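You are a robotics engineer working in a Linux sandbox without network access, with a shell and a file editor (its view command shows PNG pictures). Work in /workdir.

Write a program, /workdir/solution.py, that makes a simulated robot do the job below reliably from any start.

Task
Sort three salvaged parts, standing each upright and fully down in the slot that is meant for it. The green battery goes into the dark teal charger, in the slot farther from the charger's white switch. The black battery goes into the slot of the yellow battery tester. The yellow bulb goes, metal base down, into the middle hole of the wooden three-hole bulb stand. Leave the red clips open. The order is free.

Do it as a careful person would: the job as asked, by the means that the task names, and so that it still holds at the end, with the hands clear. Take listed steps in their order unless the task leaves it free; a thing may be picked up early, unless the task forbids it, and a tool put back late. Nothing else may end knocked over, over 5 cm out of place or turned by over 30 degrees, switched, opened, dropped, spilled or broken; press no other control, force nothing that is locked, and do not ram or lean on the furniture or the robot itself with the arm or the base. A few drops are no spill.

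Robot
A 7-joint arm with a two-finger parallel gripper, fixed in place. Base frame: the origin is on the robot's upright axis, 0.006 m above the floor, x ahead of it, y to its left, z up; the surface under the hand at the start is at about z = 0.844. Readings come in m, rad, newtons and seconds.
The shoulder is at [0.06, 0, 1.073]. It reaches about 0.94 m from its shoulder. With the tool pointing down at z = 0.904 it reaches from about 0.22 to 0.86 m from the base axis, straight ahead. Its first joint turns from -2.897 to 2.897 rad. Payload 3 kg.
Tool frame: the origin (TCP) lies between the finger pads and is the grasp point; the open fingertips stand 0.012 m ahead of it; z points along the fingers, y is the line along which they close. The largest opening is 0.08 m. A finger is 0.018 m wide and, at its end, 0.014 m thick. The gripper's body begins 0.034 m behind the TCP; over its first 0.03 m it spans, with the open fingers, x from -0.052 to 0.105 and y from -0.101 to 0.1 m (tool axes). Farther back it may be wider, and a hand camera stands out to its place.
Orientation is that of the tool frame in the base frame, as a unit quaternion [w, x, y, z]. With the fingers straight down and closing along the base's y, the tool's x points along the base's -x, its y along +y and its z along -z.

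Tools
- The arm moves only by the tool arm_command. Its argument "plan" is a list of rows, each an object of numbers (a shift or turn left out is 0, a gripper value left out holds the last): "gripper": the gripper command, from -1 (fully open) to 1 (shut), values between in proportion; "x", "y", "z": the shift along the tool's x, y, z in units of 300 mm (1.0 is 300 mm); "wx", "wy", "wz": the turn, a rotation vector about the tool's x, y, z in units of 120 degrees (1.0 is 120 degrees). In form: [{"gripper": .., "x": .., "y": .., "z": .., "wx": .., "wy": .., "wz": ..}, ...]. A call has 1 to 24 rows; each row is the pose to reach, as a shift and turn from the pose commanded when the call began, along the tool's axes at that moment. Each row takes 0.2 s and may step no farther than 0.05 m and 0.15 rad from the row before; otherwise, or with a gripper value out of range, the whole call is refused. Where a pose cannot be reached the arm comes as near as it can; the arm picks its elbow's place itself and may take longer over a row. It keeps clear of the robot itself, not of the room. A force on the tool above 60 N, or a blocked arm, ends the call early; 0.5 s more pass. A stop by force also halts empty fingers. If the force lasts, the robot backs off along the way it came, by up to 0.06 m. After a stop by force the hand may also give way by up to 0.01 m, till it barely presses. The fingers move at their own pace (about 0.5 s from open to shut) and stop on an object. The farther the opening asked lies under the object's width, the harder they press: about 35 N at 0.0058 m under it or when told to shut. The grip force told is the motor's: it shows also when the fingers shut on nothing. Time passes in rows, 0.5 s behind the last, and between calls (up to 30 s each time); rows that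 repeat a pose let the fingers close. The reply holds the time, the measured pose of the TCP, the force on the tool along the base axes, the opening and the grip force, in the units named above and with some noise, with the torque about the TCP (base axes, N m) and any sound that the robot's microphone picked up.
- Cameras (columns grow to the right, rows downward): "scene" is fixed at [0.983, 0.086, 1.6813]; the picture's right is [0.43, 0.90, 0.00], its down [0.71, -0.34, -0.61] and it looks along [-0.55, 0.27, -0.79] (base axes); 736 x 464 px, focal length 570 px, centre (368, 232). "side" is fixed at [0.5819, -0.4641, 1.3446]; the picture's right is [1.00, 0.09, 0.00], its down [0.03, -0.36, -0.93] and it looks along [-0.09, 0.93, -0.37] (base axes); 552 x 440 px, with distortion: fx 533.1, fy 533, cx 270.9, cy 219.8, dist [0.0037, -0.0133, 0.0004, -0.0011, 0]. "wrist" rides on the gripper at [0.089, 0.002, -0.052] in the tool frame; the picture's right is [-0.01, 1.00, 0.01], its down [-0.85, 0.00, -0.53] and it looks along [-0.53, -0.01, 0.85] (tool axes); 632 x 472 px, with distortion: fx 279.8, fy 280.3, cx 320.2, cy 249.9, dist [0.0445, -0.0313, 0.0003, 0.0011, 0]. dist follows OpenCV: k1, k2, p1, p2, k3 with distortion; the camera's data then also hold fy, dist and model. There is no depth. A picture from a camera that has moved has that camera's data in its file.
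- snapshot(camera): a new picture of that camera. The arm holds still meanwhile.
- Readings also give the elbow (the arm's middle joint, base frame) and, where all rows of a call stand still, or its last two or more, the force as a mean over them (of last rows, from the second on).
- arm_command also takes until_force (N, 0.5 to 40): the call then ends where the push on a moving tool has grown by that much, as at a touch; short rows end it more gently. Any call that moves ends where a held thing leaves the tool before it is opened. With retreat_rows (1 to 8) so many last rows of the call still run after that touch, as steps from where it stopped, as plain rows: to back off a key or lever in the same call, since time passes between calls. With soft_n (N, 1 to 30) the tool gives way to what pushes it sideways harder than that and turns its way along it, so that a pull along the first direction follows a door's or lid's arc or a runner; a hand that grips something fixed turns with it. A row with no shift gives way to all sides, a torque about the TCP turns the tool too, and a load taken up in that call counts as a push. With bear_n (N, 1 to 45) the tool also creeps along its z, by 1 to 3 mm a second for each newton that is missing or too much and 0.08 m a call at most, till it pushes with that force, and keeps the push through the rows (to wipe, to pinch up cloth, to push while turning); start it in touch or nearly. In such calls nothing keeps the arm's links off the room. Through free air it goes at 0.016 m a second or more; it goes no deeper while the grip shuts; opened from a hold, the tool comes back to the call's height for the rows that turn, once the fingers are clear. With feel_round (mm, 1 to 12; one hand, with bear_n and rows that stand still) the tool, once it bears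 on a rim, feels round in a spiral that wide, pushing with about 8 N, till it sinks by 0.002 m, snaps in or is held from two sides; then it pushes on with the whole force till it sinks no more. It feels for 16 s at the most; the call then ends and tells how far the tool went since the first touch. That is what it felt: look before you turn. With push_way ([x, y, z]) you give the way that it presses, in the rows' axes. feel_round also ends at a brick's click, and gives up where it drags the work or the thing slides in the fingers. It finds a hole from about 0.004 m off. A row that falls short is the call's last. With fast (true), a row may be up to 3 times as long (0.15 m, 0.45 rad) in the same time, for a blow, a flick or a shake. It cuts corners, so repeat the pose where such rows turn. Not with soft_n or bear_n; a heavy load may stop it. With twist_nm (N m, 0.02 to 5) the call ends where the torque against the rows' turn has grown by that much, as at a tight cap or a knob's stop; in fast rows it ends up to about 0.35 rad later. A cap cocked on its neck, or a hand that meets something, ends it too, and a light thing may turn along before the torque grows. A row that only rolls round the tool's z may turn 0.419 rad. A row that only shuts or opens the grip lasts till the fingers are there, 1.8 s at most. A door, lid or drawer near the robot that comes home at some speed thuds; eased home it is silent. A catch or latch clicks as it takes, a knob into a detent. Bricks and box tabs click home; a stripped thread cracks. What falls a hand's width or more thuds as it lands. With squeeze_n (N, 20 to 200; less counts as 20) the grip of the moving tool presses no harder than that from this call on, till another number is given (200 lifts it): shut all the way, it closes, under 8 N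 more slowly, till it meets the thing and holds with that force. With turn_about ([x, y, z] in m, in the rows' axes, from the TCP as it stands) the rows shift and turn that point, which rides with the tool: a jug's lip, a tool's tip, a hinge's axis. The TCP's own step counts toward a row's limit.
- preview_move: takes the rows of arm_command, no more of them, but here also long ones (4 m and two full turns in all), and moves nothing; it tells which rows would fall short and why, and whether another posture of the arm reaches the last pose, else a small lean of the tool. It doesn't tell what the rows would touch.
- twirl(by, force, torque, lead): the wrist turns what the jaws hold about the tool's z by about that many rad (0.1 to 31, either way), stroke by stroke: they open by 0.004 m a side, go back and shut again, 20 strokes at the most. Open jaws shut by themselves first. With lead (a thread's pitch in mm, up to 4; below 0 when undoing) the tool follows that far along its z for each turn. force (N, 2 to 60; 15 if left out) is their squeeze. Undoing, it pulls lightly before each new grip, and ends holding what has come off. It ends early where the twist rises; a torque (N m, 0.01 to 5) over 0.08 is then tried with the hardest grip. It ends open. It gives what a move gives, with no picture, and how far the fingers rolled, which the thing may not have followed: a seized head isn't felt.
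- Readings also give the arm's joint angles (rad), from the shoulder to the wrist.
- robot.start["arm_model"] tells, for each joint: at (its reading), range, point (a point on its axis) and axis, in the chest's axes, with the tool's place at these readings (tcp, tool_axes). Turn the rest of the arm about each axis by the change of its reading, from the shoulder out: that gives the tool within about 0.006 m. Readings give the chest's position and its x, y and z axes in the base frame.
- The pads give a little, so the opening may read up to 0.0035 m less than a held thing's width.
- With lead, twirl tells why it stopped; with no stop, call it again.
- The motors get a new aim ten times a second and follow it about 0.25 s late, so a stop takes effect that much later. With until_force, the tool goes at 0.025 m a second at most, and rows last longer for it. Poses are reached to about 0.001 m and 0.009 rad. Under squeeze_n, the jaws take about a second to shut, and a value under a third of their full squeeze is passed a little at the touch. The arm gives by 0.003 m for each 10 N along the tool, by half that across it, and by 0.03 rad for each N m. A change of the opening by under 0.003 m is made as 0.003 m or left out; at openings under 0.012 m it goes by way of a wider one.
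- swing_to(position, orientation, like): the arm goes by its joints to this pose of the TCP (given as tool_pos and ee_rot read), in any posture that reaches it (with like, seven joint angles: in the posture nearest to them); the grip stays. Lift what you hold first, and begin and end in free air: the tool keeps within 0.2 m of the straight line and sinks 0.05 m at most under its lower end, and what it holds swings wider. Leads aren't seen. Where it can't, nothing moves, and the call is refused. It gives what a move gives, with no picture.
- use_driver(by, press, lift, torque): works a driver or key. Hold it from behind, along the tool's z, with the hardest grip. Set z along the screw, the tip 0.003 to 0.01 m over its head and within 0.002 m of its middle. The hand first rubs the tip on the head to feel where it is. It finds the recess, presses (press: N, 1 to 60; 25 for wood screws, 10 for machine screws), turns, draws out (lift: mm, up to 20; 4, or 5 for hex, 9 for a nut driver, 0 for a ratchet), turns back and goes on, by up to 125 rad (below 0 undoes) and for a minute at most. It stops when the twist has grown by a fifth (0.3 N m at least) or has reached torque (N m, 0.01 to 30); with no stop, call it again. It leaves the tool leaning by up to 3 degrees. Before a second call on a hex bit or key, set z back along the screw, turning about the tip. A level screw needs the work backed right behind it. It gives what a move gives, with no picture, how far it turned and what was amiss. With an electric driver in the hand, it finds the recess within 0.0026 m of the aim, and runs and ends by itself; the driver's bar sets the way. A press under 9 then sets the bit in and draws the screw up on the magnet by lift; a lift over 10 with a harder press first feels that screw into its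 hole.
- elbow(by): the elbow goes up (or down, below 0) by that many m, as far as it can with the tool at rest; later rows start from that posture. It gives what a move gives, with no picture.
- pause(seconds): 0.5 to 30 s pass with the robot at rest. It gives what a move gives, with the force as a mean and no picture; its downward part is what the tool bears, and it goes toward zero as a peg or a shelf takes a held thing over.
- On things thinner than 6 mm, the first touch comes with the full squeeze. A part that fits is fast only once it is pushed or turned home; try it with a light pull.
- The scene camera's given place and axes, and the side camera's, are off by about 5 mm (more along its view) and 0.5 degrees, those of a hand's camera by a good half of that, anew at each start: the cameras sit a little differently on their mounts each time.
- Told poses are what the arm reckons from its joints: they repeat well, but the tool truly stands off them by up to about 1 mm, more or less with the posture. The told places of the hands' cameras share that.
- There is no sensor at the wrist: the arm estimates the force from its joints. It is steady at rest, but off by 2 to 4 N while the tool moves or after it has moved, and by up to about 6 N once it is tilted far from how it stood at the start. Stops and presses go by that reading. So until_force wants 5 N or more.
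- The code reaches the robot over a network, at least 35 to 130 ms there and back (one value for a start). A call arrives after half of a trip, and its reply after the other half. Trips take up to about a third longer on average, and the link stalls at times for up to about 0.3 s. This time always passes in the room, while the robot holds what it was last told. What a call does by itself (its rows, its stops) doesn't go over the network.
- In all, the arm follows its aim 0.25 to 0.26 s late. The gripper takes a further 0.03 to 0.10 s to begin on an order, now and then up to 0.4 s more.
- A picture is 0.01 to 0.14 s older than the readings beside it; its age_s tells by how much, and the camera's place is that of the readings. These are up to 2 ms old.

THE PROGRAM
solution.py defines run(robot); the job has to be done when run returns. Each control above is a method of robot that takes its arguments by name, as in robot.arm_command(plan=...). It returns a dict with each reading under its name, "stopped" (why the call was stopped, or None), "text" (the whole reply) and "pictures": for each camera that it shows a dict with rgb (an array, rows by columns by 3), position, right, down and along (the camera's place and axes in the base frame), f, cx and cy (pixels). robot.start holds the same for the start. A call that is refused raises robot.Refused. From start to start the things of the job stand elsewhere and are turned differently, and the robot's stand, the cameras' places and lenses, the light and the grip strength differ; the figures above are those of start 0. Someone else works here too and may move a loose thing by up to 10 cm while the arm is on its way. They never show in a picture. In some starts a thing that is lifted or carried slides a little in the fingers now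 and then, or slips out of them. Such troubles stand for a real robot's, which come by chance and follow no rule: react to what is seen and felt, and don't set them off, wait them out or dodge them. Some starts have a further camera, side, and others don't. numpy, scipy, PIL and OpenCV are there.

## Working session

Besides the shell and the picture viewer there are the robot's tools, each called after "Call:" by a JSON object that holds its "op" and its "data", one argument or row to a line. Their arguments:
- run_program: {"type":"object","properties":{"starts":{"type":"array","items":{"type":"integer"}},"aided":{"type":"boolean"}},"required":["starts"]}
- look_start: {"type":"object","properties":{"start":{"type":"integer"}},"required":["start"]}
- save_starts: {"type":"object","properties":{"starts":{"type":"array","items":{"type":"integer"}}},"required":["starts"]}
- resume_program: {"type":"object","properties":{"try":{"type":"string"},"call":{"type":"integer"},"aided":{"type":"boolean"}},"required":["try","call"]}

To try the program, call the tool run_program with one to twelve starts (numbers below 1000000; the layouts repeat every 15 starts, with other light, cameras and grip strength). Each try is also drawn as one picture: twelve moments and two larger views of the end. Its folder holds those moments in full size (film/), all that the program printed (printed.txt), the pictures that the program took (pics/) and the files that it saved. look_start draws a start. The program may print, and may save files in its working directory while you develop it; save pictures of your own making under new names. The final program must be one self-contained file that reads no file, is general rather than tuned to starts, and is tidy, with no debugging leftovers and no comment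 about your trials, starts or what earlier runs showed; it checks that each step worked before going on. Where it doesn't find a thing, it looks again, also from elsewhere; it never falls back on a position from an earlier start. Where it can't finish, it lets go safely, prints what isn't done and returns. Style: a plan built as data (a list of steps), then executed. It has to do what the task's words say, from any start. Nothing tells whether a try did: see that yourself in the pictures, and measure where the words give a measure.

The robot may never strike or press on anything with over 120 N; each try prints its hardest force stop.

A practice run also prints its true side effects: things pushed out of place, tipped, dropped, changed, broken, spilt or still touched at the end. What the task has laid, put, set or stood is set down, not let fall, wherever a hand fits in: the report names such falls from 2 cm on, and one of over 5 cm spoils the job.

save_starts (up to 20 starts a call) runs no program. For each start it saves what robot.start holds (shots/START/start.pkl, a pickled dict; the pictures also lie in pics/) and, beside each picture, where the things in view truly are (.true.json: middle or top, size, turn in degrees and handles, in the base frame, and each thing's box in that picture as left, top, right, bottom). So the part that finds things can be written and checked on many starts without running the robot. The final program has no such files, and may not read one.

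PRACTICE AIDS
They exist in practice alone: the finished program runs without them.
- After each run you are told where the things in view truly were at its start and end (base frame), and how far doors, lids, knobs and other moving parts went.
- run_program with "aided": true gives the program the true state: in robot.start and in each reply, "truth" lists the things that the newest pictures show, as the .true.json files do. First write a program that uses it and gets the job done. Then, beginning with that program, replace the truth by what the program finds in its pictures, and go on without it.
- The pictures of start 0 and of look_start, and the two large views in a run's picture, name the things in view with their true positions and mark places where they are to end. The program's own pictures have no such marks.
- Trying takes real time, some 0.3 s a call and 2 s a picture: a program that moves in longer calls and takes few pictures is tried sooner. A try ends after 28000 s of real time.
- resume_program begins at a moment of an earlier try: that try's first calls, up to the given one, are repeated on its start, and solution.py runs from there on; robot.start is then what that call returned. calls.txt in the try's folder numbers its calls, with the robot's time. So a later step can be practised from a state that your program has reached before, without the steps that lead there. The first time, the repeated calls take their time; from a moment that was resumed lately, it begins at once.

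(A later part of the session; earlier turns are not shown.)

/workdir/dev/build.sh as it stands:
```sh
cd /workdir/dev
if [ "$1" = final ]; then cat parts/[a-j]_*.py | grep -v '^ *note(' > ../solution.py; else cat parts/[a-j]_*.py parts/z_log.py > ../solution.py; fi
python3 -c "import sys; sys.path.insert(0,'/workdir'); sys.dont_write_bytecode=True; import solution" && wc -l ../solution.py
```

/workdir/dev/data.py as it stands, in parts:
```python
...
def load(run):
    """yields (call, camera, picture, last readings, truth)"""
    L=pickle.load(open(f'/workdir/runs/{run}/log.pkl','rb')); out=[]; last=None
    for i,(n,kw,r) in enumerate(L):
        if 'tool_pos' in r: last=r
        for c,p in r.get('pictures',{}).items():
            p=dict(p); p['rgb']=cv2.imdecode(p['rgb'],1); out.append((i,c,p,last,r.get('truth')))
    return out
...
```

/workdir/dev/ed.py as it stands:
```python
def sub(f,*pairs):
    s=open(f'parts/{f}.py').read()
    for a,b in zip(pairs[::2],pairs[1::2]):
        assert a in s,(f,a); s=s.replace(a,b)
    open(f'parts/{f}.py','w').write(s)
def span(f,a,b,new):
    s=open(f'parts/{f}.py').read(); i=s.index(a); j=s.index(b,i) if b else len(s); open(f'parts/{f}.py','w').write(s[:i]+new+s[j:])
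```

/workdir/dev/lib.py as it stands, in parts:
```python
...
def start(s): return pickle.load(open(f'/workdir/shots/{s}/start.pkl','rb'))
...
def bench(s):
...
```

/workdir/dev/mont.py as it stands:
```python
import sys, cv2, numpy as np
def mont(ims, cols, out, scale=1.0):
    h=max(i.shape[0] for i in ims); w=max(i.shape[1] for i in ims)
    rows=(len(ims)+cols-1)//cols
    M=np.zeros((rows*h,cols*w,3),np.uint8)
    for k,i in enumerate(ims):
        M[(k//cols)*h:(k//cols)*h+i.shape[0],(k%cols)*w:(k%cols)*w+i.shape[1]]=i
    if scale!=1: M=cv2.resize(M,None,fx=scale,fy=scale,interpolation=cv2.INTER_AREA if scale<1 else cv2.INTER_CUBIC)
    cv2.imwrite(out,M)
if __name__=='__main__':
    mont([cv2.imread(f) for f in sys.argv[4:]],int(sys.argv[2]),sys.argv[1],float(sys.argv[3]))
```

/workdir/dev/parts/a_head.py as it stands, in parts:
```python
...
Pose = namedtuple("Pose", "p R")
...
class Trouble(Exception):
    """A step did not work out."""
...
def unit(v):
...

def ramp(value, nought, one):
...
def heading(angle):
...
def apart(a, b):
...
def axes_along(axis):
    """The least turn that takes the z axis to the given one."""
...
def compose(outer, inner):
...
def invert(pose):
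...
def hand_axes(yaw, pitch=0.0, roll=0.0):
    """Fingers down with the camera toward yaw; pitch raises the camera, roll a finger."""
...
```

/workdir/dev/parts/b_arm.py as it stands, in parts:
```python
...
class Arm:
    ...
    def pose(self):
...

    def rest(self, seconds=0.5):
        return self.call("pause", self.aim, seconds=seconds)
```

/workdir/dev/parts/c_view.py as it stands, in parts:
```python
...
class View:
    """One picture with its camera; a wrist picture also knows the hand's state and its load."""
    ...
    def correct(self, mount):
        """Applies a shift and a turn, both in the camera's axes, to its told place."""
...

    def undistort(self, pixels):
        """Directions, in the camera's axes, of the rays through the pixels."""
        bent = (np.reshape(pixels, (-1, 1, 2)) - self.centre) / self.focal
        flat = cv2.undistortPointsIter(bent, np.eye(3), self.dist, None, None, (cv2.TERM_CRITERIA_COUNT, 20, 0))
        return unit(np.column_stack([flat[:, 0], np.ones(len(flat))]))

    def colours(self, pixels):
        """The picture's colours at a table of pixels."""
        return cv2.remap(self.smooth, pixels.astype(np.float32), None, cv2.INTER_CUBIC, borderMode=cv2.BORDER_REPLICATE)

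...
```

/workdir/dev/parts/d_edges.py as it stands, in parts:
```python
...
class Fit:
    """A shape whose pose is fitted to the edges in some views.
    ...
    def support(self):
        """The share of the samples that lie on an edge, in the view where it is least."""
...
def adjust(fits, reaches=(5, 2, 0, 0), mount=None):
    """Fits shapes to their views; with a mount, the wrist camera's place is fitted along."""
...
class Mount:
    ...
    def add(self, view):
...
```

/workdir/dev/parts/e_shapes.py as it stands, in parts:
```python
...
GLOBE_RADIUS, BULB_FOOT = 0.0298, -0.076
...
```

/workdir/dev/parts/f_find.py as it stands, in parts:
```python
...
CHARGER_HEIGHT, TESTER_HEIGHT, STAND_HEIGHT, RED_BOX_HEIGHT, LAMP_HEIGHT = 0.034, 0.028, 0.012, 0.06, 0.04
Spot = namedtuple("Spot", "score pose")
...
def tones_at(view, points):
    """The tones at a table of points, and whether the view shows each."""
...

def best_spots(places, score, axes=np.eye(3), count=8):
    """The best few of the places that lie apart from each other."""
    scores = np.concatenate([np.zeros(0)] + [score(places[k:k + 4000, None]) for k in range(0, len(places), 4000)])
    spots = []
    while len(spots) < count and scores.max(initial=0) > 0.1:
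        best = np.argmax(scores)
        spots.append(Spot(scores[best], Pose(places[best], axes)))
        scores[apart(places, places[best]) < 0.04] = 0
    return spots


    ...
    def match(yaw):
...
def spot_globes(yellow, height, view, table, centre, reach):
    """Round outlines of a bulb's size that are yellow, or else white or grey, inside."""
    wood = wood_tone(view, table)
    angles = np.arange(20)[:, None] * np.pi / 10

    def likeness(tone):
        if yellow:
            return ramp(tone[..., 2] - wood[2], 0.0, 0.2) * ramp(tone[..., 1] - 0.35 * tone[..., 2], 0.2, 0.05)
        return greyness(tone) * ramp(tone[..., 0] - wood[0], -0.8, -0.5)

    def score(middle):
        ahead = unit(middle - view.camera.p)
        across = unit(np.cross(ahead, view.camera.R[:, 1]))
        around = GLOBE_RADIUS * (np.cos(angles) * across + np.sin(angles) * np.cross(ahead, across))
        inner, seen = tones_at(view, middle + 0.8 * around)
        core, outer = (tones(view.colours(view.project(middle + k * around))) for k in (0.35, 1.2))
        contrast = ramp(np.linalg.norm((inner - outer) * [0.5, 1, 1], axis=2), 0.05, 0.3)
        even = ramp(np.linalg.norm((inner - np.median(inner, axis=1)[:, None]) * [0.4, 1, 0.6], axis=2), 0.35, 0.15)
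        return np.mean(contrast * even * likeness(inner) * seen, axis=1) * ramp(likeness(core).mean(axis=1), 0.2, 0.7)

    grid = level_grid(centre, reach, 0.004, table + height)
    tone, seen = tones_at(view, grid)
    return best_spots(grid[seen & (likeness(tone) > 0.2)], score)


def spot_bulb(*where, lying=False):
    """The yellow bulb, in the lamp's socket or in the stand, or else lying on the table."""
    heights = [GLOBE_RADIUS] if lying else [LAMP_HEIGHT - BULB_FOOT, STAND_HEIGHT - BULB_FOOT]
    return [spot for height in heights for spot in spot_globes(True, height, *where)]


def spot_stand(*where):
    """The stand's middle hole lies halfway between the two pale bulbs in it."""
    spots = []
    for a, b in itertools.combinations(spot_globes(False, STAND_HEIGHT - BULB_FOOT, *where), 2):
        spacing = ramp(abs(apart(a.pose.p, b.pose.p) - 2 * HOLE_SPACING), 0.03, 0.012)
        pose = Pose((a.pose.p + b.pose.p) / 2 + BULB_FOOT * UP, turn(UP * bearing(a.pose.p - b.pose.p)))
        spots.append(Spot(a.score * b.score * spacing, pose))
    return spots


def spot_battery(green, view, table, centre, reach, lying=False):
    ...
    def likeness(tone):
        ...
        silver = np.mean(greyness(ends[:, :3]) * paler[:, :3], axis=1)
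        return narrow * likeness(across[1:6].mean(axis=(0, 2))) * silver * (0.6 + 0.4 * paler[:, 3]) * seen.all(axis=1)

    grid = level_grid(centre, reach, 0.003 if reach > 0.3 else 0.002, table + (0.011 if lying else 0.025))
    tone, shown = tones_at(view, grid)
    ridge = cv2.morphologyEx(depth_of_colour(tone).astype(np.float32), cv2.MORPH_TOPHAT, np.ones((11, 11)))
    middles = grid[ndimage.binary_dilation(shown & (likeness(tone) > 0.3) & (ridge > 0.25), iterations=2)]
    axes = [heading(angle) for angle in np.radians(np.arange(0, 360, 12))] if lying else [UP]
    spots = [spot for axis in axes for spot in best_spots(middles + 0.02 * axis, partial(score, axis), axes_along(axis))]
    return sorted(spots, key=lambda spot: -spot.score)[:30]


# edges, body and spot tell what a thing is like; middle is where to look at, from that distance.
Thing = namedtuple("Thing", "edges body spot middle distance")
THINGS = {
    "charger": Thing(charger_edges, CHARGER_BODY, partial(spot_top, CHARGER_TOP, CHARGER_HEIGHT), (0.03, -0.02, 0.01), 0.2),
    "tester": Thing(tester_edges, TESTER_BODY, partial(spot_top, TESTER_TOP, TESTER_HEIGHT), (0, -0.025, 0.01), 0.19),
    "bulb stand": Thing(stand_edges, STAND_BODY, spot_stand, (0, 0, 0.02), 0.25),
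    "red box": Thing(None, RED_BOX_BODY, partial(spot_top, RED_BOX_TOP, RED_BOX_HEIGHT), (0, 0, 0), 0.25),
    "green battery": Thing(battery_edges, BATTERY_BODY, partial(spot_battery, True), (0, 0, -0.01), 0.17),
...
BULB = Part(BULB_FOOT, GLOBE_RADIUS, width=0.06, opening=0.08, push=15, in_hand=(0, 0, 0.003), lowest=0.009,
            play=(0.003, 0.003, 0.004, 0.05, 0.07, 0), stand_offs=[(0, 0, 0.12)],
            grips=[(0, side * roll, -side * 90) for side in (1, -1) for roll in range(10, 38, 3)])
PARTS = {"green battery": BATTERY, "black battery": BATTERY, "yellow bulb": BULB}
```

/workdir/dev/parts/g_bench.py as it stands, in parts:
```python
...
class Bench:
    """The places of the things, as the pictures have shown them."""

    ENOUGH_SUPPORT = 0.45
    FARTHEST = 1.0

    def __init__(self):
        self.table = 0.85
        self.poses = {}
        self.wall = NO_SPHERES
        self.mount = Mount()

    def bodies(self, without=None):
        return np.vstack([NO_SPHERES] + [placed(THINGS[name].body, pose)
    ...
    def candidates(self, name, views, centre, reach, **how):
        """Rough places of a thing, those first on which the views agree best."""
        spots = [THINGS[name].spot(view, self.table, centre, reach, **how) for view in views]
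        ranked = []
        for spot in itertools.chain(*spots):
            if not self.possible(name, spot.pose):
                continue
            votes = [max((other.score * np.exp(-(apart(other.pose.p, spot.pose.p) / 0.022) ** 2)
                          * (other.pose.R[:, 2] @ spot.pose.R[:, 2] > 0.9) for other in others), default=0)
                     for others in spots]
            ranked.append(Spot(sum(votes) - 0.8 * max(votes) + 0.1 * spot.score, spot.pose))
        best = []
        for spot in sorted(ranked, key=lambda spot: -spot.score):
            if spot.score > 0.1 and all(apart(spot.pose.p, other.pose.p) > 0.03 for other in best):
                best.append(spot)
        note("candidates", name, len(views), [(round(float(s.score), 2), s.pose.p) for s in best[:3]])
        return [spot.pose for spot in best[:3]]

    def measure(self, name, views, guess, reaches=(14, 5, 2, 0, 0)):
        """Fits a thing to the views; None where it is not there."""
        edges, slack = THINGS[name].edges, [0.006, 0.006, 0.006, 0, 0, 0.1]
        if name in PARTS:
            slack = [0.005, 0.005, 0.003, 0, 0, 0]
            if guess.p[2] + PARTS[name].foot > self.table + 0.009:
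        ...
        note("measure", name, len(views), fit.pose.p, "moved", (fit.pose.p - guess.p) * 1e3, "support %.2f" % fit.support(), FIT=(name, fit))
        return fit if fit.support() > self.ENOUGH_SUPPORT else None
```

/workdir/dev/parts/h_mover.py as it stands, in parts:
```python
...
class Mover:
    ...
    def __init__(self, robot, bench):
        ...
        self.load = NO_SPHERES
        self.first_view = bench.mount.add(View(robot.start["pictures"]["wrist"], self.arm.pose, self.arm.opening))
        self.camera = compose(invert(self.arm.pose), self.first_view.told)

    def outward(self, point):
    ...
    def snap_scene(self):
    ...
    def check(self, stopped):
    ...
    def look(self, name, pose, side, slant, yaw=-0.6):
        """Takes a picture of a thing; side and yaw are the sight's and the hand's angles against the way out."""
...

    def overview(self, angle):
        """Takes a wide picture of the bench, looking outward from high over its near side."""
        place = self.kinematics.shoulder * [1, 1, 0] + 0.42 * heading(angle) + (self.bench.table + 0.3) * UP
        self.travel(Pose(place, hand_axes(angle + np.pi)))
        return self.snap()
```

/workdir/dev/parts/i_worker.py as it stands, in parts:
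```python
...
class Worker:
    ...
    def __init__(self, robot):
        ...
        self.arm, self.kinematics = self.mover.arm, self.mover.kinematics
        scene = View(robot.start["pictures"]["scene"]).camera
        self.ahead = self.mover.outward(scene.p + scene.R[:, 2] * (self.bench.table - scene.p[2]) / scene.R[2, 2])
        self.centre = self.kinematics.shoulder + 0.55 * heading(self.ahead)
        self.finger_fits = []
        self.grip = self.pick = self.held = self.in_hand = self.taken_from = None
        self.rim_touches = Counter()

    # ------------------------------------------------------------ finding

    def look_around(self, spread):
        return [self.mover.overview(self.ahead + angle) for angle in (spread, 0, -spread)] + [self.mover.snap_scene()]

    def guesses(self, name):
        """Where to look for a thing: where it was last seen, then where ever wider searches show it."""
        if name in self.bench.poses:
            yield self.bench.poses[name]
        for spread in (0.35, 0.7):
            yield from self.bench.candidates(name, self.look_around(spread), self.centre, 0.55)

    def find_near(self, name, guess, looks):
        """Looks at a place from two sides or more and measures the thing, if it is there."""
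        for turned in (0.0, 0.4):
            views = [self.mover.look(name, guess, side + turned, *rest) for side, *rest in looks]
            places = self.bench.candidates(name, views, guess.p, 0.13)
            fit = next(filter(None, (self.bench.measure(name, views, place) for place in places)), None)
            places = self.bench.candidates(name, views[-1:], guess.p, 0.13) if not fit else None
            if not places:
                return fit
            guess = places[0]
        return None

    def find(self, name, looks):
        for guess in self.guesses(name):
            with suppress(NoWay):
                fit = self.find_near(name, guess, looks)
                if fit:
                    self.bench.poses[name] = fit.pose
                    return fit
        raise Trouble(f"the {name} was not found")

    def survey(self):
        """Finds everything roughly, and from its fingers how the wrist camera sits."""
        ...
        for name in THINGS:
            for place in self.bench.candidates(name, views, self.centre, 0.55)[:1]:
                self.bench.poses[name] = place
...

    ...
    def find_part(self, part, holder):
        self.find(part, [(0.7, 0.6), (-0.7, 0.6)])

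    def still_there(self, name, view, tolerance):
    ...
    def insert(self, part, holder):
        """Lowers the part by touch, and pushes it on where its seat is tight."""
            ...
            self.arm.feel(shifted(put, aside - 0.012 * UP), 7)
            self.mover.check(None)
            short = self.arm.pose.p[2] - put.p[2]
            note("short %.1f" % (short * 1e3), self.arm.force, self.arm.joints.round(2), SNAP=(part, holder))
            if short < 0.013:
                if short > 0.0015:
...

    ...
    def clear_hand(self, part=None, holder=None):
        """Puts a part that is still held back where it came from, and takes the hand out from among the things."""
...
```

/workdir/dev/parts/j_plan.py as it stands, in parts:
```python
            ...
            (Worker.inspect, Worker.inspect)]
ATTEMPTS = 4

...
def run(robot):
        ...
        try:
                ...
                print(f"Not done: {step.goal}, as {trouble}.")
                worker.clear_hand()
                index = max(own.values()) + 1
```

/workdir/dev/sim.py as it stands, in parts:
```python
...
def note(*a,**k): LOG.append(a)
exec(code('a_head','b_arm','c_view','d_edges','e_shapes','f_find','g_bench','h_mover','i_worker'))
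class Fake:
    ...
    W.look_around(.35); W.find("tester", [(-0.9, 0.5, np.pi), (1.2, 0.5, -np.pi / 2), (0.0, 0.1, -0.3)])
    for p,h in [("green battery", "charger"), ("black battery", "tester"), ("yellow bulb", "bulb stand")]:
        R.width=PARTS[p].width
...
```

```bash
cd /workdir/dev && cat > pv.py <<'E'
"""pv.py width cols run:call,call : whole pictures"""
from data import *
w,cols=int(sys.argv[1]),int(sys.argv[2]); ims=[]
for a in sys.argv[3:]:
    run,calls=a.split(':'); L=pickle.load(open(f'/workdir/runs/{run}/log.pkl','rb'))
    for k in map(int,calls.split(',')):
        while not L[k][2].get('pictures'): k-=1
        p=list(L[k][2]['pictures'].values())[0]
        im=cv2.resize(cv2.imdecode(p['rgb'],1)[...,::-1],(w,w*3//4),interpolation=cv2.INTER_AREA).copy()
        cv2.putText(im,f'{run[4:]} {k}',(2,14),0,.5,(255,255,0),1); ims.append(im)
mont(ims,cols,'m1.png')
E
python3 pv.py 480 3 011_start49:2,4,7,76,78,34; sed -n '/^\[7[4-9]\]/p;/^\[8[0-2]\]/p' ../runs/011_start49/notes.txt | cut -c1-200; grep "candidates yellow\|measure yellow" ../runs/011_start53/notes.txt | cut -c1-200 | head -14
```

```text
[75] travel 2 [ 0.22 -0.14 -0.    2.49 -0.    0.78 -2.64] off 0.01
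[76] look black battery -0.7 1.22
[77] travel 1 [ 0.61  0.1   0.01  2.23 -0.41  0.98 -1.94] off 0.02
[78] candidates black battery 2 [(0.46, array([0.539, 0.155, 0.896])), (0.34, array([0.533, 0.199, 0.896]))]
[78] measure black battery 2 [0.534 0.159 0.894] moved [-4.547  4.675 -1.937] support 0.40 ERR [-13.9  -2.6  -2.1]
[78] measure black battery 2 [0.533 0.2   0.89 ] moved [ 0.721  1.449 -5.851] support 0.34 ERR [-14.7  38.2  -6. ]
[78] candidates black battery 1 [(0.14, array([0.539, 0.155, 0.896]))]
[78] look black battery 1.1 0.67
[79] travel 1 [ 0.21 -0.2  -0.01  2.56 -0.    0.78 -2.65] off 0.01
[80] look black battery -0.29999999999999993 1.38
[81] travel 1 [ 0.59 -0.14  0.03  2.62 -0.8   0.68 -0.61] off 0.04
[82] candidates black battery 2 [(0.44, array([0.549, 0.159, 0.896])), (0.13, array([0.535, 0.211, 0.896]))]
[82] measure black battery 2 [0.548 0.161 0.896] moved [-0.143  2.235  0.884] support 0.78 ERR [ 0.5 -1.1  0.7]
[82] STEP choose_grip ('black battery', 'tester')
[7] candidates yellow bulb 4 [(1.15, array([ 0.576, -0.47 ,  0.938])), (0.98, array([ 0.552, -0.422,  0.966])), (0.54, array([ 0.852, -0.106,  0.966]))]
[86] candidates yellow bulb 2 [(0.23, array([ 0.616, -0.482,  0.948])), (0.15, array([ 0.592, -0.534,  0.948])), (0.14, array([ 0.572, -0.542,  0.976]))]
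[86] measure yellow bulb 2 [ 0.62  -0.482  0.954] moved [3.544 0.286 6.696] support 0.29 ERR [  15.8 -380.6    7.5]
[86] measure yellow bulb 2 [ 0.596 -0.535  0.937] moved [  4.213  -0.885 -11.049] support 0.25 ERR [  -7.6 -433.8  -10.3]
[86] measure yellow bulb 2 [ 0.573 -0.549  0.977] moved [ 0.95  -7.017  1.16 ] support 0.34 ERR [ -30.8 -447.9   29.9]
[86] candidates yellow bulb 1 [(0.23, array([ 0.616, -0.482,  0.948])), (0.13, array([ 0.62 , -0.454,  0.976]))]
[90] candidates yellow bulb 2 [(0.24, array([ 0.628, -0.494,  0.948])), (0.19, array([ 0.592, -0.554,  0.948])), (0.16, array([ 0.648, -0.462,  0.976]))]
[90] measure yellow bulb 2 [ 0.631 -0.495  0.939] moved [ 2.53  -0.866 -8.366] support 0.31 ERR [  26.7 -393.8   -7.6]
[90] measure yellow bulb 2 [ 0.598 -0.552  0.947] moved [ 5.53   2.344 -1.244] support 0.22 ERR [  -6.3 -450.6   -0.5]
[90] measure yellow bulb 2 [ 0.65  -0.469  0.979] moved [ 2.242 -7.476  3.599] support 0.26 ERR [  46.5 -368.4   32.4]
[90] candidates yellow bulb 1 [(0.2, array([ 0.628, -0.494,  0.948])), (0.16, array([ 0.648, -0.462,  0.976]))]
[97] candidates yellow bulb 4 [(0.77, array([ 0.572, -0.458,  0.948])), (0.76, array([ 0.832, -0.106,  0.976])), (0.69, array([ 0.552, -0.406,  0.976]))]
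[101] candidates yellow bulb 2 [(0.27, array([ 0.616, -0.482,  0.948])), (0.26, array([ 0.592, -0.502,  0.948])), (0.16, array([ 0.616, -0.454,  0.976]))]
[101] measure yellow bulb 2 [ 0.616 -0.48   0.945] moved [-0.299  1.539 -2.396] support 0.23 ERR [  11.9 -379.4   -1.6]
```

View /workdir/dev/m1.png

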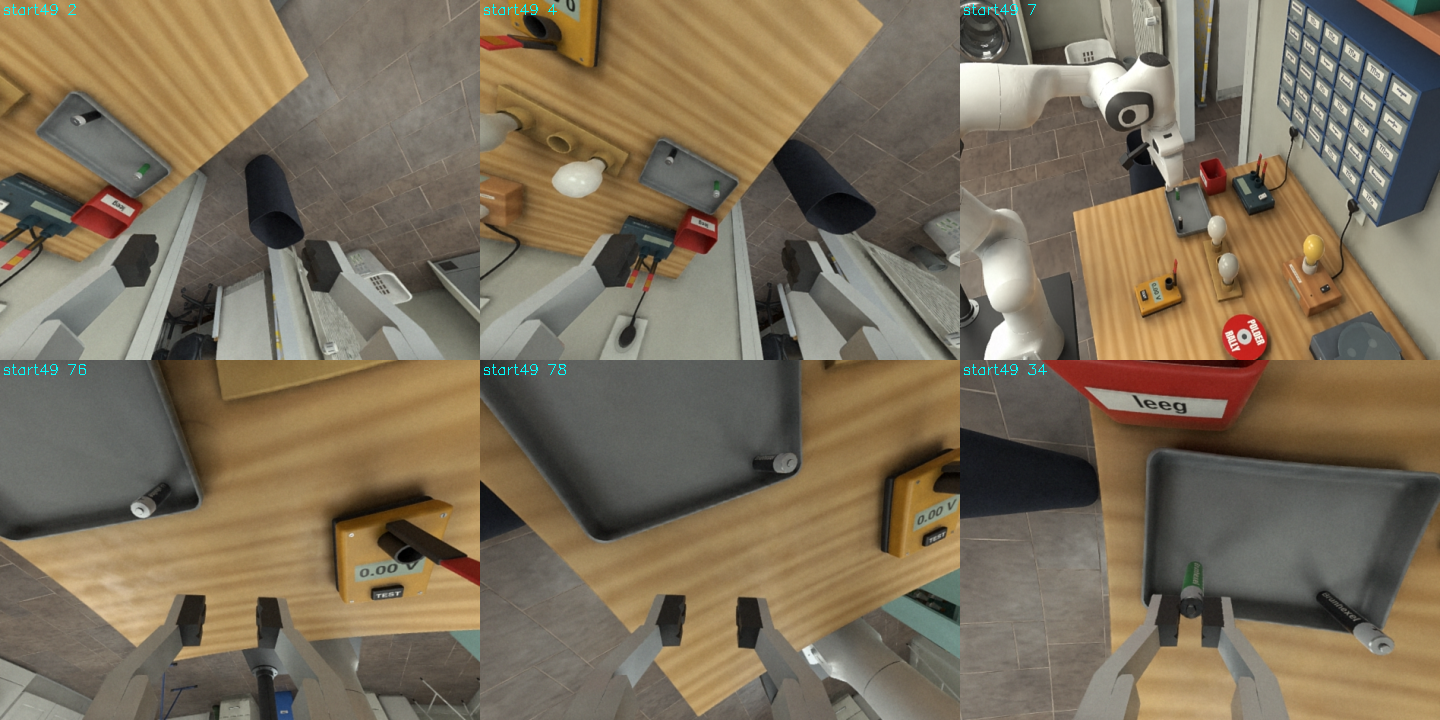

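```bash
cd /workdir/dev && cat data.py | head -50; cat > /tmp/e2.py <<'E'
from ed import *
span('f_find','def spot_bulb','def spot_stand','''def spot_bulb(view, *where, lying=False):
    """The yellow bulb, in the lamp's socket or in the stand, or else lying on the table."""
    heights = [GLOBE_RADIUS] if lying else [LAMP_HEIGHT - BULB_FOOT, STAND_HEIGHT - BULB_FOOT]
    spots = []
    for spot in itertools.chain(*(spot_globes(True, height, view, *where) for height in heights)):
        fit = Fit(partial(clear_of_collar, "yellow bulb"), spot.pose, [0.01, 0.01, 0.005, 0, 0, 0], [view])
        adjust([fit], (8, 3, 0))
        spots.append(Spot(np.sqrt(spot.score) * ramp(fit.support(), 0.35, 0.85), fit.pose))
    return spots


''')
E
PYTHONPATH=. python3 /tmp/e2.py; cat > tc.py <<'E'
"""tc.py name runs... : replays the candidate searches of logged runs"""
import sys,glob,pickle,re,cv2,numpy as np,time
G={'note':lambda *a,**k:None}
exec(''.join(open(f).read() for f in sorted(glob.glob('parts/[a-j]_*.py'))),G); globals().update(G)
NAMES={"charger": "left charger slot", "tester": "battery tester slot", "bulb stand": "middle bulb stand hole","green battery": "rechargeable battery", "black battery": "alkaline battery", "yellow bulb": "light bulb"}
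def views_of(L,k,n,mount=None):
    out=[]
    while len(out)<n:
        if L[k][0]=='snapshot':
            cam,p=list(L[k][2]['pictures'].items())[0]; p=dict(p,rgb=cv2.imdecode(p['rgb'],1))
            r=next(L[j][2] for j in range(k,-1,-1) if 'tool_pos' in L[j][2]); w,x,y,z=r['ee_rot']
            v=View(p,Pose(np.array(r['tool_pos']),Rotation.from_quat([x,y,z,w]).as_matrix()),r['gripper_width']) if cam=='wrist' else View(p)
            if cam=='wrist' and mount is not None: v.correct(mount)
            out.insert(0,v)
        k-=1
    return out
def cases(name,runs):
    for run in runs:
        L=pickle.load(open(run+'/log.pkl','rb')); T=L[0][2].get('truth')
        if not T: continue
        t=next(x for x in T if x['name']==NAMES[name]); t=np.array(t.get('centre') or t['top'])
        table=next(x for x in T if x['name']==NAMES['tester'])['top'][2]-.028; mount=None; nm=0
        for line in open(run+'/notes.txt'):
            m=re.match(r'\[(\d+)\] mount \[(.*?)\]',line)
            if m: mount=np.array(m[2].split(),float)/1e3; nm+=1
            m=re.match(r'\[(\d+)\] candidates '+name+r' (\d)',line)
            if m and int(m[2])>1: yield run,int(m[1]),views_of(L,int(m[1]),int(m[2]),mount),t,(table if nm>1 else .85)
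if __name__=='__main__':
  name=sys.argv[1]
  for run,k,views,t,table in cases(name,sys.argv[2:]):
    b=Bench(); b.table=table; out=[]; G['note']=lambda *a,**kw:out.append(a[-1]); t0=time.time()
    b.candidates(name,views,t if len(views)<4 else .6*unit(t*[1,1,0]),.13 if len(views)<4 else .55)
    print(run[-7:],k,len(views),' '.join('%.2f(%d)'%(s,apart(p[:2],t[:2])*1e3) for s,p in out[0]),'%.1fs'%(time.time()-t0))
E
python3 tc.py "yellow bulb" ../runs/01[01]_*
```

```text
import pickle, cv2, numpy as np, sys
from mont import mont
np.set_printoptions(precision=2,suppress=True,linewidth=200)
def code(*names):
    return '\n'.join(open('/workdir/dev/parts/%s.py'%n).read() for n in names)
def load(run):
    """yields (call, camera, picture, last readings, truth)"""
    L=pickle.load(open(f'/workdir/runs/{run}/log.pkl','rb')); out=[]; last=None
    for i,(n,kw,r) in enumerate(L):
        if 'tool_pos' in r: last=r
        for c,p in r.get('pictures',{}).items():
            p=dict(p); p['rgb']=cv2.imdecode(p['rgb'],1); out.append((i,c,p,last,r.get('truth')))
    return out
def toolpose(r):
    from scipy.spatial.transform import Rotation
    w,x,y,z=r['ee_rot']; return np.array(r['tool_pos']),Rotation.from_quat([x,y,z,w]).as_matrix()
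def overlay(f,k,size=440,n=None):
    v,pts,nrm,found,trust=f.sights[k]; P=f.pose_in(v); u=v.project(pts@P.R.T+P.p)
    c=((u.max(0)+u.min(0))/2).round(); n=n or int((np.ptp(u,axis=0).max()+30)//2*2); s=size/n
    im=cv2.resize(cv2.getRectSubPix(v.rgb,(n,n),tuple(c-.5))[...,::-1],(size,size),interpolation=cv2.INTER_CUBIC)
    miss=(u*nrm).sum(1)-found
    for a,m,t in zip(u,miss,trust):
        cv2.circle(im,tuple((((a-c+n/2+.5)*s-.5)*16).astype(int)),22,(0,255,0) if abs(m)<1 and t>.1 else (0,0,255),-1,cv2.LINE_AA,4)
    return im
_start0 7 4 0.91(1) 0.17(444) 0.11(410) 1.8s
_start0 106 2 1.25(0) 0.18(18) 0.3s
_start5 7 4 1.57(6) 0.35(45) 0.30(49) 2.1s
_start5 80 2 1.24(0) 0.24(17) 0.4s
_start6 7 4 1.08(8) 0.28(447) 0.23(462) 1.4s
_start6 17 4 1.14(8) 0.19(439) 0.19(424) 1.4s
_start6 93 2 0.70(0) 0.3s
_start9 7 4 1.02(0) 0.28(47) 0.21(21) 1.6s
_start9 84 2 1.29(0) 0.17(19) 0.3s
start46 7 4 2.66(5) 1.36(37) 0.33(32) 2.4s
start46 84 2 1.23(0) 0.18(29) 0.15(31) 0.5s
start47 7 4 1.66(0) 0.53(62) 0.48(36) 2.4s
start47 95 2 1.30(0) 0.5s
start48 7 4 1.97(19) 1.68(9) 0.51(47) 3.1s
start48 88 2 1.28(1) 0.22(19) 0.3s
start49 7 4 0.27(5) 0.12(487) 0.11(328) 1.5s
start49 135 2  0.0s
start49 139 2  0.0s
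start49 146 4 0.64(4) 0.21(59) 0.12(453) 1.8s
start49 150 2 1.24(1) 0.24(20) 0.4s
start52 7 4 1.19(5) 0.15(20) 0.10(71) 1.6s
start52 85 2 1.25(1) 0.20(20) 0.3s
start53 7 4 0.88(14) 0.47(434) 0.41(443) 1.7s
start53 86 2 0.24(9) 0.2s
start53 90 2 0.24(13) 0.16(58) 0.3s
start53 97 4 1.26(4) 0.68(48) 0.37(446) 1.9s
start53 101 2  0.0s
start53 105 2 0.24(12) 0.16(52) 0.3s
start53 109 2 1.04(0) 0.2s
```

```bash
cd /workdir/dev && python3 tc.py "black battery" ../runs/01[01]_* > /tmp/a.txt; cat > /tmp/e3.py <<'E'
from ed import *
span('f_find','def spot_bulb','def spot_stand','''def with_outline(part, spots, view):
    """Moves spots onto the part's outline in the view, and weighs them by how much of it is there."""
    for spot in spots:
        fit = Fit(THINGS[part].edges, spot.pose, [0.01, 0.01, 0.003, 0, 0, 0], [view])
        adjust([fit], (6, 2, 0))
        yield Spot(np.sqrt(spot.score) * ramp(fit.support(), 0.3, 0.8), fit.pose)


def spot_bulb(view, *where, lying=False):
    """The yellow bulb, in the lamp's socket or in the stand, or else lying on the table."""
    heights = [GLOBE_RADIUS] if lying else [LAMP_HEIGHT - BULB_FOOT, STAND_HEIGHT - BULB_FOOT]
    return list(with_outline("yellow bulb", itertools.chain(*(spot_globes(True, height, view, *where) for height in heights)), view))


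''')
sub('f_find','''    return sorted(spots, key=lambda spot: -spot.score)[:30]''','''    return list(with_outline("black battery", sorted(spots, key=lambda spot: -spot.score)[:30], view))''',
'def best_spots(places, score, axes=np.eye(3), count=8):','def best_spots(places, score, spacing, axes=np.eye(3), count=8):','places[best]) < 0.04]','places[best]) < spacing]',
'(likeness(tone) > 0.2)], score)','(likeness(tone) > 0.2)], score, 0.04)','partial(score, axis), axes_along(axis))','partial(score, axis), 0.009, axes_along(axis), 16)')
E
PYTHONPATH=. python3 /tmp/e3.py;  python3 tc.py "black battery" ../runs/01[01]_* | cut -d' ' -f4- > /tmp/b.txt; paste -d'|' /tmp/a.txt /tmp/b.txt; python3 tc.py "yellow bulb" ../runs/01[01]_* | grep " 7 4"
```

```text
_start0 7 4 2.79(5) 0.99(354) 0.26(427) 0.8s|2.86(2) 0.61(338) 0.38(356) 2.4s
_start0 69 2 1.29(0) 0.1s|1.27(0) 0.11(34) 0.8s
_start5 7 4 0.94(363) 0.81(8) 0.45(254) 0.4s|0.88(5) 0.51(384) 0.47(343) 2.0s
_start6 7 4 2.27(4) 1.14(357) 0.70(337) 0.6s|2.30(1) 0.80(361) 0.58(328) 1.9s
_start6 17 4 2.31(1) 1.35(357) 0.80(324) 0.6s|2.26(3) 0.97(361) 0.77(226) 1.5s
_start6 64 2 1.20(2) 0.31(46) 0.13(40) 0.1s|1.08(0) 0.18(38) 0.15(30) 0.5s
_start9 7 4 1.73(7) 1.15(321) 0.50(207) 0.5s|1.98(7) 0.69(326) 0.61(192) 1.5s
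_start9 53 2 1.29(2) 0.1s|1.13(1) 0.18(31) 0.3s
start46 7 4 2.35(8) 1.01(346) 0.43(177) 0.5s|2.70(7) 0.66(346) 0.37(177) 1.4s
start46 55 2 1.28(0) 0.30(123) 0.1s|1.29(2) 0.12(126) 0.2s
start47 7 4 1.75(5) 0.80(292) 0.75(329) 0.5s|2.05(4) 0.65(247) 0.59(297) 1.3s
start47 65 2 1.09(4) 0.1s|1.19(1) 0.10(34) 0.3s
start48 7 4 2.57(1) 1.19(297) 0.72(230) 0.7s|2.90(2) 0.67(297) 0.43(400) 1.6s
start48 56 2 0.87(2) 0.1s|1.04(1) 0.2s
start49 7 4 2.57(0) 0.49(271) 0.47(255) 0.7s|2.54(0) 0.37(35) 0.15(263) 1.5s
start49 78 2 0.51(12) 0.31(40) 0.1s|0.69(1) 0.11(29) 0.4s
start49 82 2 0.44(2) 0.10(55) 0.1s|0.94(2) 0.4s
start49 94 2 0.51(17) 0.33(34) 0.1s|0.29(0) 0.6s
start49 98 2 0.44(2) 0.1s|0.98(2) 0.5s
start49 110 2 0.52(17) 0.24(33) 0.1s|0.61(1) 0.11(51) 0.7s
start49 114 2 0.42(2) 0.12(51) 0.1s|0.97(1) 0.5s
start49 126 2 0.50(17) 0.29(33) 0.1s|0.59(1) 0.6s
start52 7 4 2.04(5) 0.35(570) 0.26(572) 0.7s|1.89(2) 0.42(579) 0.29(296) 2.4s
start52 56 2 1.17(2) 0.14(43) 0.10(80) 0.1s|1.11(0) 0.15(31) 0.11(33) 0.7s
start53 7 4 1.64(9) 0.75(343) 0.60(301) 0.5s|1.49(8) 0.66(326) 0.64(347) 2.1s
start53 55 2 1.25(0) 0.11(52) 0.1s|1.21(1) 0.14(31) 0.4s
_start0 7 4 0.86(3) 0.15(486) 0.12(449) 1.4s
_start5 7 4 1.54(5) 0.59(49) 0.29(48) 2.3s
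_start6 7 4 1.06(2) 0.29(452) 0.26(503) 1.4s
_start9 7 4 1.01(2) 0.25(30) 0.20(466) 1.6s
start46 7 4 2.65(10) 0.32(36) 0.31(84) 2.5s
start47 7 4 1.60(2) 0.90(44) 0.21(347) 2.6s
start48 7 4 1.95(2) 1.31(33) 0.27(32) 2.3s
start49 7 4 0.27(5) 0.26(20) 1.1s
start52 7 4 1.21(6) 0.21(30) 0.13(17) 1.4s
start53 7 4 1.06(11) 0.23(27) 0.23(449) 1.8s
```

```bash
cd /workdir/dev && cat > /tmp/e4.py <<'E'
from ed import *
sub('g_bench','''other.pose.p) > 0.03 for other in best):''','''other.pose.p) > 0.1 * reach for other in best):''',
'''        return fit if fit.support() > self.ENOUGH_SUPPORT else None
''','''        return fit if fit.support() > self.ENOUGH_SUPPORT and has_colour(name, fit) else None

    def locate(self, name, views, guess):
        """Notes the place, near the guess, at which a thing fits the views best."""
        places = [guess] + self.candidates(name, views, guess.p, self.NEAR)
        fit = max(filter(None, (self.measure(name, views, place) for place in places)), key=Fit.support, default=None)
        if fit:
            self.poses[name] = fit.pose
        return fit
''','''    FARTHEST = 1.0
''','''    NEAR, FARTHEST = 0.13, 1.0
''')
sub('f_find','''# edges, body and spot tell''','''def has_colour(name, fit):
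    """Tells the parts from things of the same shape but of another colour."""
    if name not in PARTS:
        return True
    heights = np.linspace(-0.01, 0.01, 9) if PARTS[name] is BULB else np.linspace(-0.016, -0.008, 9)
    axis, seen = fit.pose.R[:, 2], []
    for view in fit.views:
        side = unit(np.cross(axis, view.camera.p - fit.pose.p))
        front = fit.pose.p + 0.006 * np.cross(side, axis) + heights[:, None] * axis
        seen.append(tones_at(view, front + np.linspace(-0.004, 0.004, 5)[:, None, None] * side)[0])
    _, redness, yellowness = np.median(seen, axis=(0, 1, 2))
    note("colour", name, round(redness, 2), round(yellowness, 2))
    return {"green battery": redness < -0.15, "black battery": redness > -0.2, "yellow bulb": yellowness > 0.4}[name]


# edges, body and spot tell''')
span('i_worker','    def look_around','    def survey','''    def look_around(self, spread):
        angles = self.ahead + np.linspace(spread, -spread, 4)
        return list(map(self.mover.overview, angles, (0, -0.3, 0, -0.3))) + [self.mover.snap_scene()]

    def candidates(self, name, views):
        return self.bench.candidates(name, views, self.kinematics.shoulder + 0.55 * heading(self.ahead), 0.55)

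    def guesses(self, name):
        """Where to look for a thing: where it was last seen, then where ever wider searches show it."""
        if name in self.bench.poses:
            yield self.bench.poses[name]
        for spread in (0.35, 0.7):
            yield from self.candidates(name, self.look_around(spread))

    def find(self, name, looks):
        """Looks at a thing from two sides or more and measures its place."""
        for guess in self.guesses(name):
            for turned in (0.0, 0.4):
                try:
                    views = [self.mover.look(name, guess, side + turned, *rest) for side, *rest in looks]
                except NoWay:
                    continue
                fit = self.bench.locate(name, views, guess)
                if fit:
                    return fit
                places = self.bench.candidates(name, views[-1:], guess.p, Bench.NEAR)
                if not places:
                    break
                guess = places[0]
        raise Trouble(f"the {name} was not found")

''')
span('i_worker','        scene = View(robot','        self.finger_fits = []','''        scene = View(robot.start["pictures"]["scene"])
        eye, sight = scene.camera.p, scene.camera.R[:, 2]
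        self.ahead = self.mover.outward(eye + sight * (self.bench.table - eye[2]) / sight[2])
        places = [place.p for name in THINGS for place in self.candidates(name, [scene])[:1]]
        if places:
            self.ahead = self.mover.outward(np.median(places, axis=0))
''')
sub('i_worker','self.bench.candidates(name, views, self.centre, 0.55)[:1]','self.candidates(name, views)[:1]',
'''        self.find(part, [(0.7, 0.6), (-0.7, 0.6)])
''','''        """Finds the part, and from the same pictures the other parts that stand near it."""
        fit = self.find(part, [(0.7, 0.6), (-0.7, 0.6)])
        for other in PARTS.keys() & self.bench.poses.keys() - {part}:
            if apart(self.bench.poses[other].p, fit.pose.p) < 0.15:
                self.bench.locate(other, fit.views, self.bench.poses[other])
''',
'''            self.mover.check(None)
            short =''','''            if self.arm.opening < PARTS[part].width / 2:
                return
            short =''','if short < 0.013:','if short < 0.009:')
sub('h_mover','def overview(self, angle):','def overview(self, angle, pitch):','hand_axes(angle + np.pi)))','hand_axes(angle + np.pi, pitch)))',
'''        self.first_view = bench.mount.add(View(robot.start["pictures"]["wrist"], self.arm.pose, self.arm.opening))
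        self.camera = compose(invert(self.arm.pose), self.first_view.told)
''','''        self.camera = compose(invert(self.arm.pose), View(robot.start["pictures"]["wrist"]).camera)
''')
sub('j_plan','[("green battery", "charger"), ("black battery", "tester"), ("yellow bulb", "bulb stand")]','[("yellow bulb", "bulb stand"), ("black battery", "tester"), ("green battery", "charger")]','ATTEMPTS = 4','ATTEMPTS = 6',
'''                worker.clear_hand()
''','''                with suppress(Trouble):
                    worker.clear_hand()
''')
span('c_view','    def undistort','    def colours','')
span('b_arm','\n    def rest',None,'\n\n')
E
PYTHONPATH=. python3 /tmp/e4.py; sh build.sh; tail -5 parts/b_arm.py; cat sim.py | head -60
```

```text
1465 ../solution.py
    def fingers(self, opening, **options):
        command = float(np.clip(1 - 2 * opening / self.OPEN, -1, 1))
        return self.call("arm_command", self.aim, plan=[{"gripper": command}] * 2, **options)


"""kinematics-only dry run of the planners on the true layouts"""
from data import *
from lib import start,truth
import time
LOG=[]
def note(*a,**k): LOG.append(a)
exec(code('a_head','b_arm','c_view','d_edges','e_shapes','f_find','g_bench','h_mover','i_worker'))
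class Fake:
    class Refused(Exception): pass
    def __init__(s,S): s.start=S; s.K=Kinematics(S); s.q=np.array(S['joint angles']); s.w=.08; s.P=s.K.forward(s.q)[0]; s.width=0; s.n=0
    def rep(s):
        x,y,z,w=Rotation.from_matrix(s.P.R).as_quat(); return {'tool_pos':s.P.p,'ee_rot':[w,x,y,z],'joint angles':s.q,'gripper_width':s.w,'wrist_force':[0,0,0],'stopped':None}
    def swing_to(s,position,orientation,like): s.n+=1; s.q=np.array(like); s.P=s.K.forward(s.q)[0]; return s.rep()
    def snapshot(s,camera): return s.start
    def arm_command(s,plan,**k):
        r=plan[-1]
        if 'gripper' in r: s.w=max((1-r['gripper'])*.04,s.width)
        else:
            s.P=compose(s.P,Pose(.3*np.array([r[k] for k in 'xyz']),turn(np.radians(120)*np.array([r['w'+k] for k in 'xyz'])))); q=s.K.inverse(s.P,s.q)
            if q is None: print(' NOIK',end=''); q=s.q
            s.q=q
        return s.rep()
def setup(s):
    S=start(s); T={**truth(s%15+15),**truth(s%15),**truth(s)}; R=Fake(S); W=Worker(R); B=W.bench
    fr=lambda n:Pose(np.array(T[n]['top']),turn(UP*np.radians(T[n]['yaw'])))
    B.poses={'charger':fr('left charger slot'),'tester':fr('battery tester slot'),'bulb stand':fr('middle bulb stand hole')}
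    B.table=B.poses['charger'].p[2]-.034; B.wall=placed(WALL_BODY,B.poses['charger'])
    B.poses['red box']=compose(B.poses['charger'],Pose(np.array([-.056,-.135,.026]),np.eye(3)))
    for n,t in(('green battery','rechargeable battery'),('black battery','alkaline battery')): B.poses[n]=Pose(T[t]['centre']+.017*UP,np.eye(3))
    B.poses['yellow bulb']=Pose(max([t['centre'] for n,t in truth(s).items() if n.startswith('light')],key=lambda c:c[2])+.023*UP,np.eye(3))
    W.still_there=lambda *a:True; W.measure_in_hand=lambda *a:None
    W.find=lambda n,looks:[W.mover.look(n,B.poses[n],*l) for l in looks]
    return R,W,B
if __name__=='__main__':
  for s in map(int,sys.argv[1:]):
    R,W,B=setup(s); t=time.time(); LOG.clear(); print(s,end=' ')
    W.look_around(.35); W.find("tester", [(-0.9, 0.5, np.pi), (1.2, 0.5, -np.pi / 2), (0.0, 0.1, -0.3)])
    for p,h in [("green battery", "charger"), ("black battery", "tester"), ("yellow bulb", "bulb stand")]:
        R.width=PARTS[p].width
        try:
            for f in(W.find_holder,W.find_part,W.choose_grip,W.grasp,W.lift,W.carry): f(p,h)
            put=W.put_pose(p,h); rm=B.room(); K=R.K
            print('|',np.degrees(W.grip).round().astype(int),'gap %.0f %.0f link %.0f strain %.2f %.2f'%(rm.hand_gap(W.pick,PARTS[p].opening)*1e3,rm.hand_gap(put,PARTS[p].opening)*1e3,min(99,1e3*rm.links_gap(K,K.posture(shifted(W.pick,.033*UP)))),K.strain(K.posture(put)),K.strain(R.q)),end=' ')
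            f=W.insert; W.mover.line(put); W.release(p,h)
            for sd in(1.2,-1.2): W.mover.look(p,B.poses[p],sd,.6)
        except Trouble as e: print('TROUBLE',f.__name__,e,end=' '); W.hold(None,None)
    print('| swings',R.n,'look %.1f'%max(a[3] for a in LOG if a[0]=='look'),'%.0fs'%(time.time()-t),flush=True)
```

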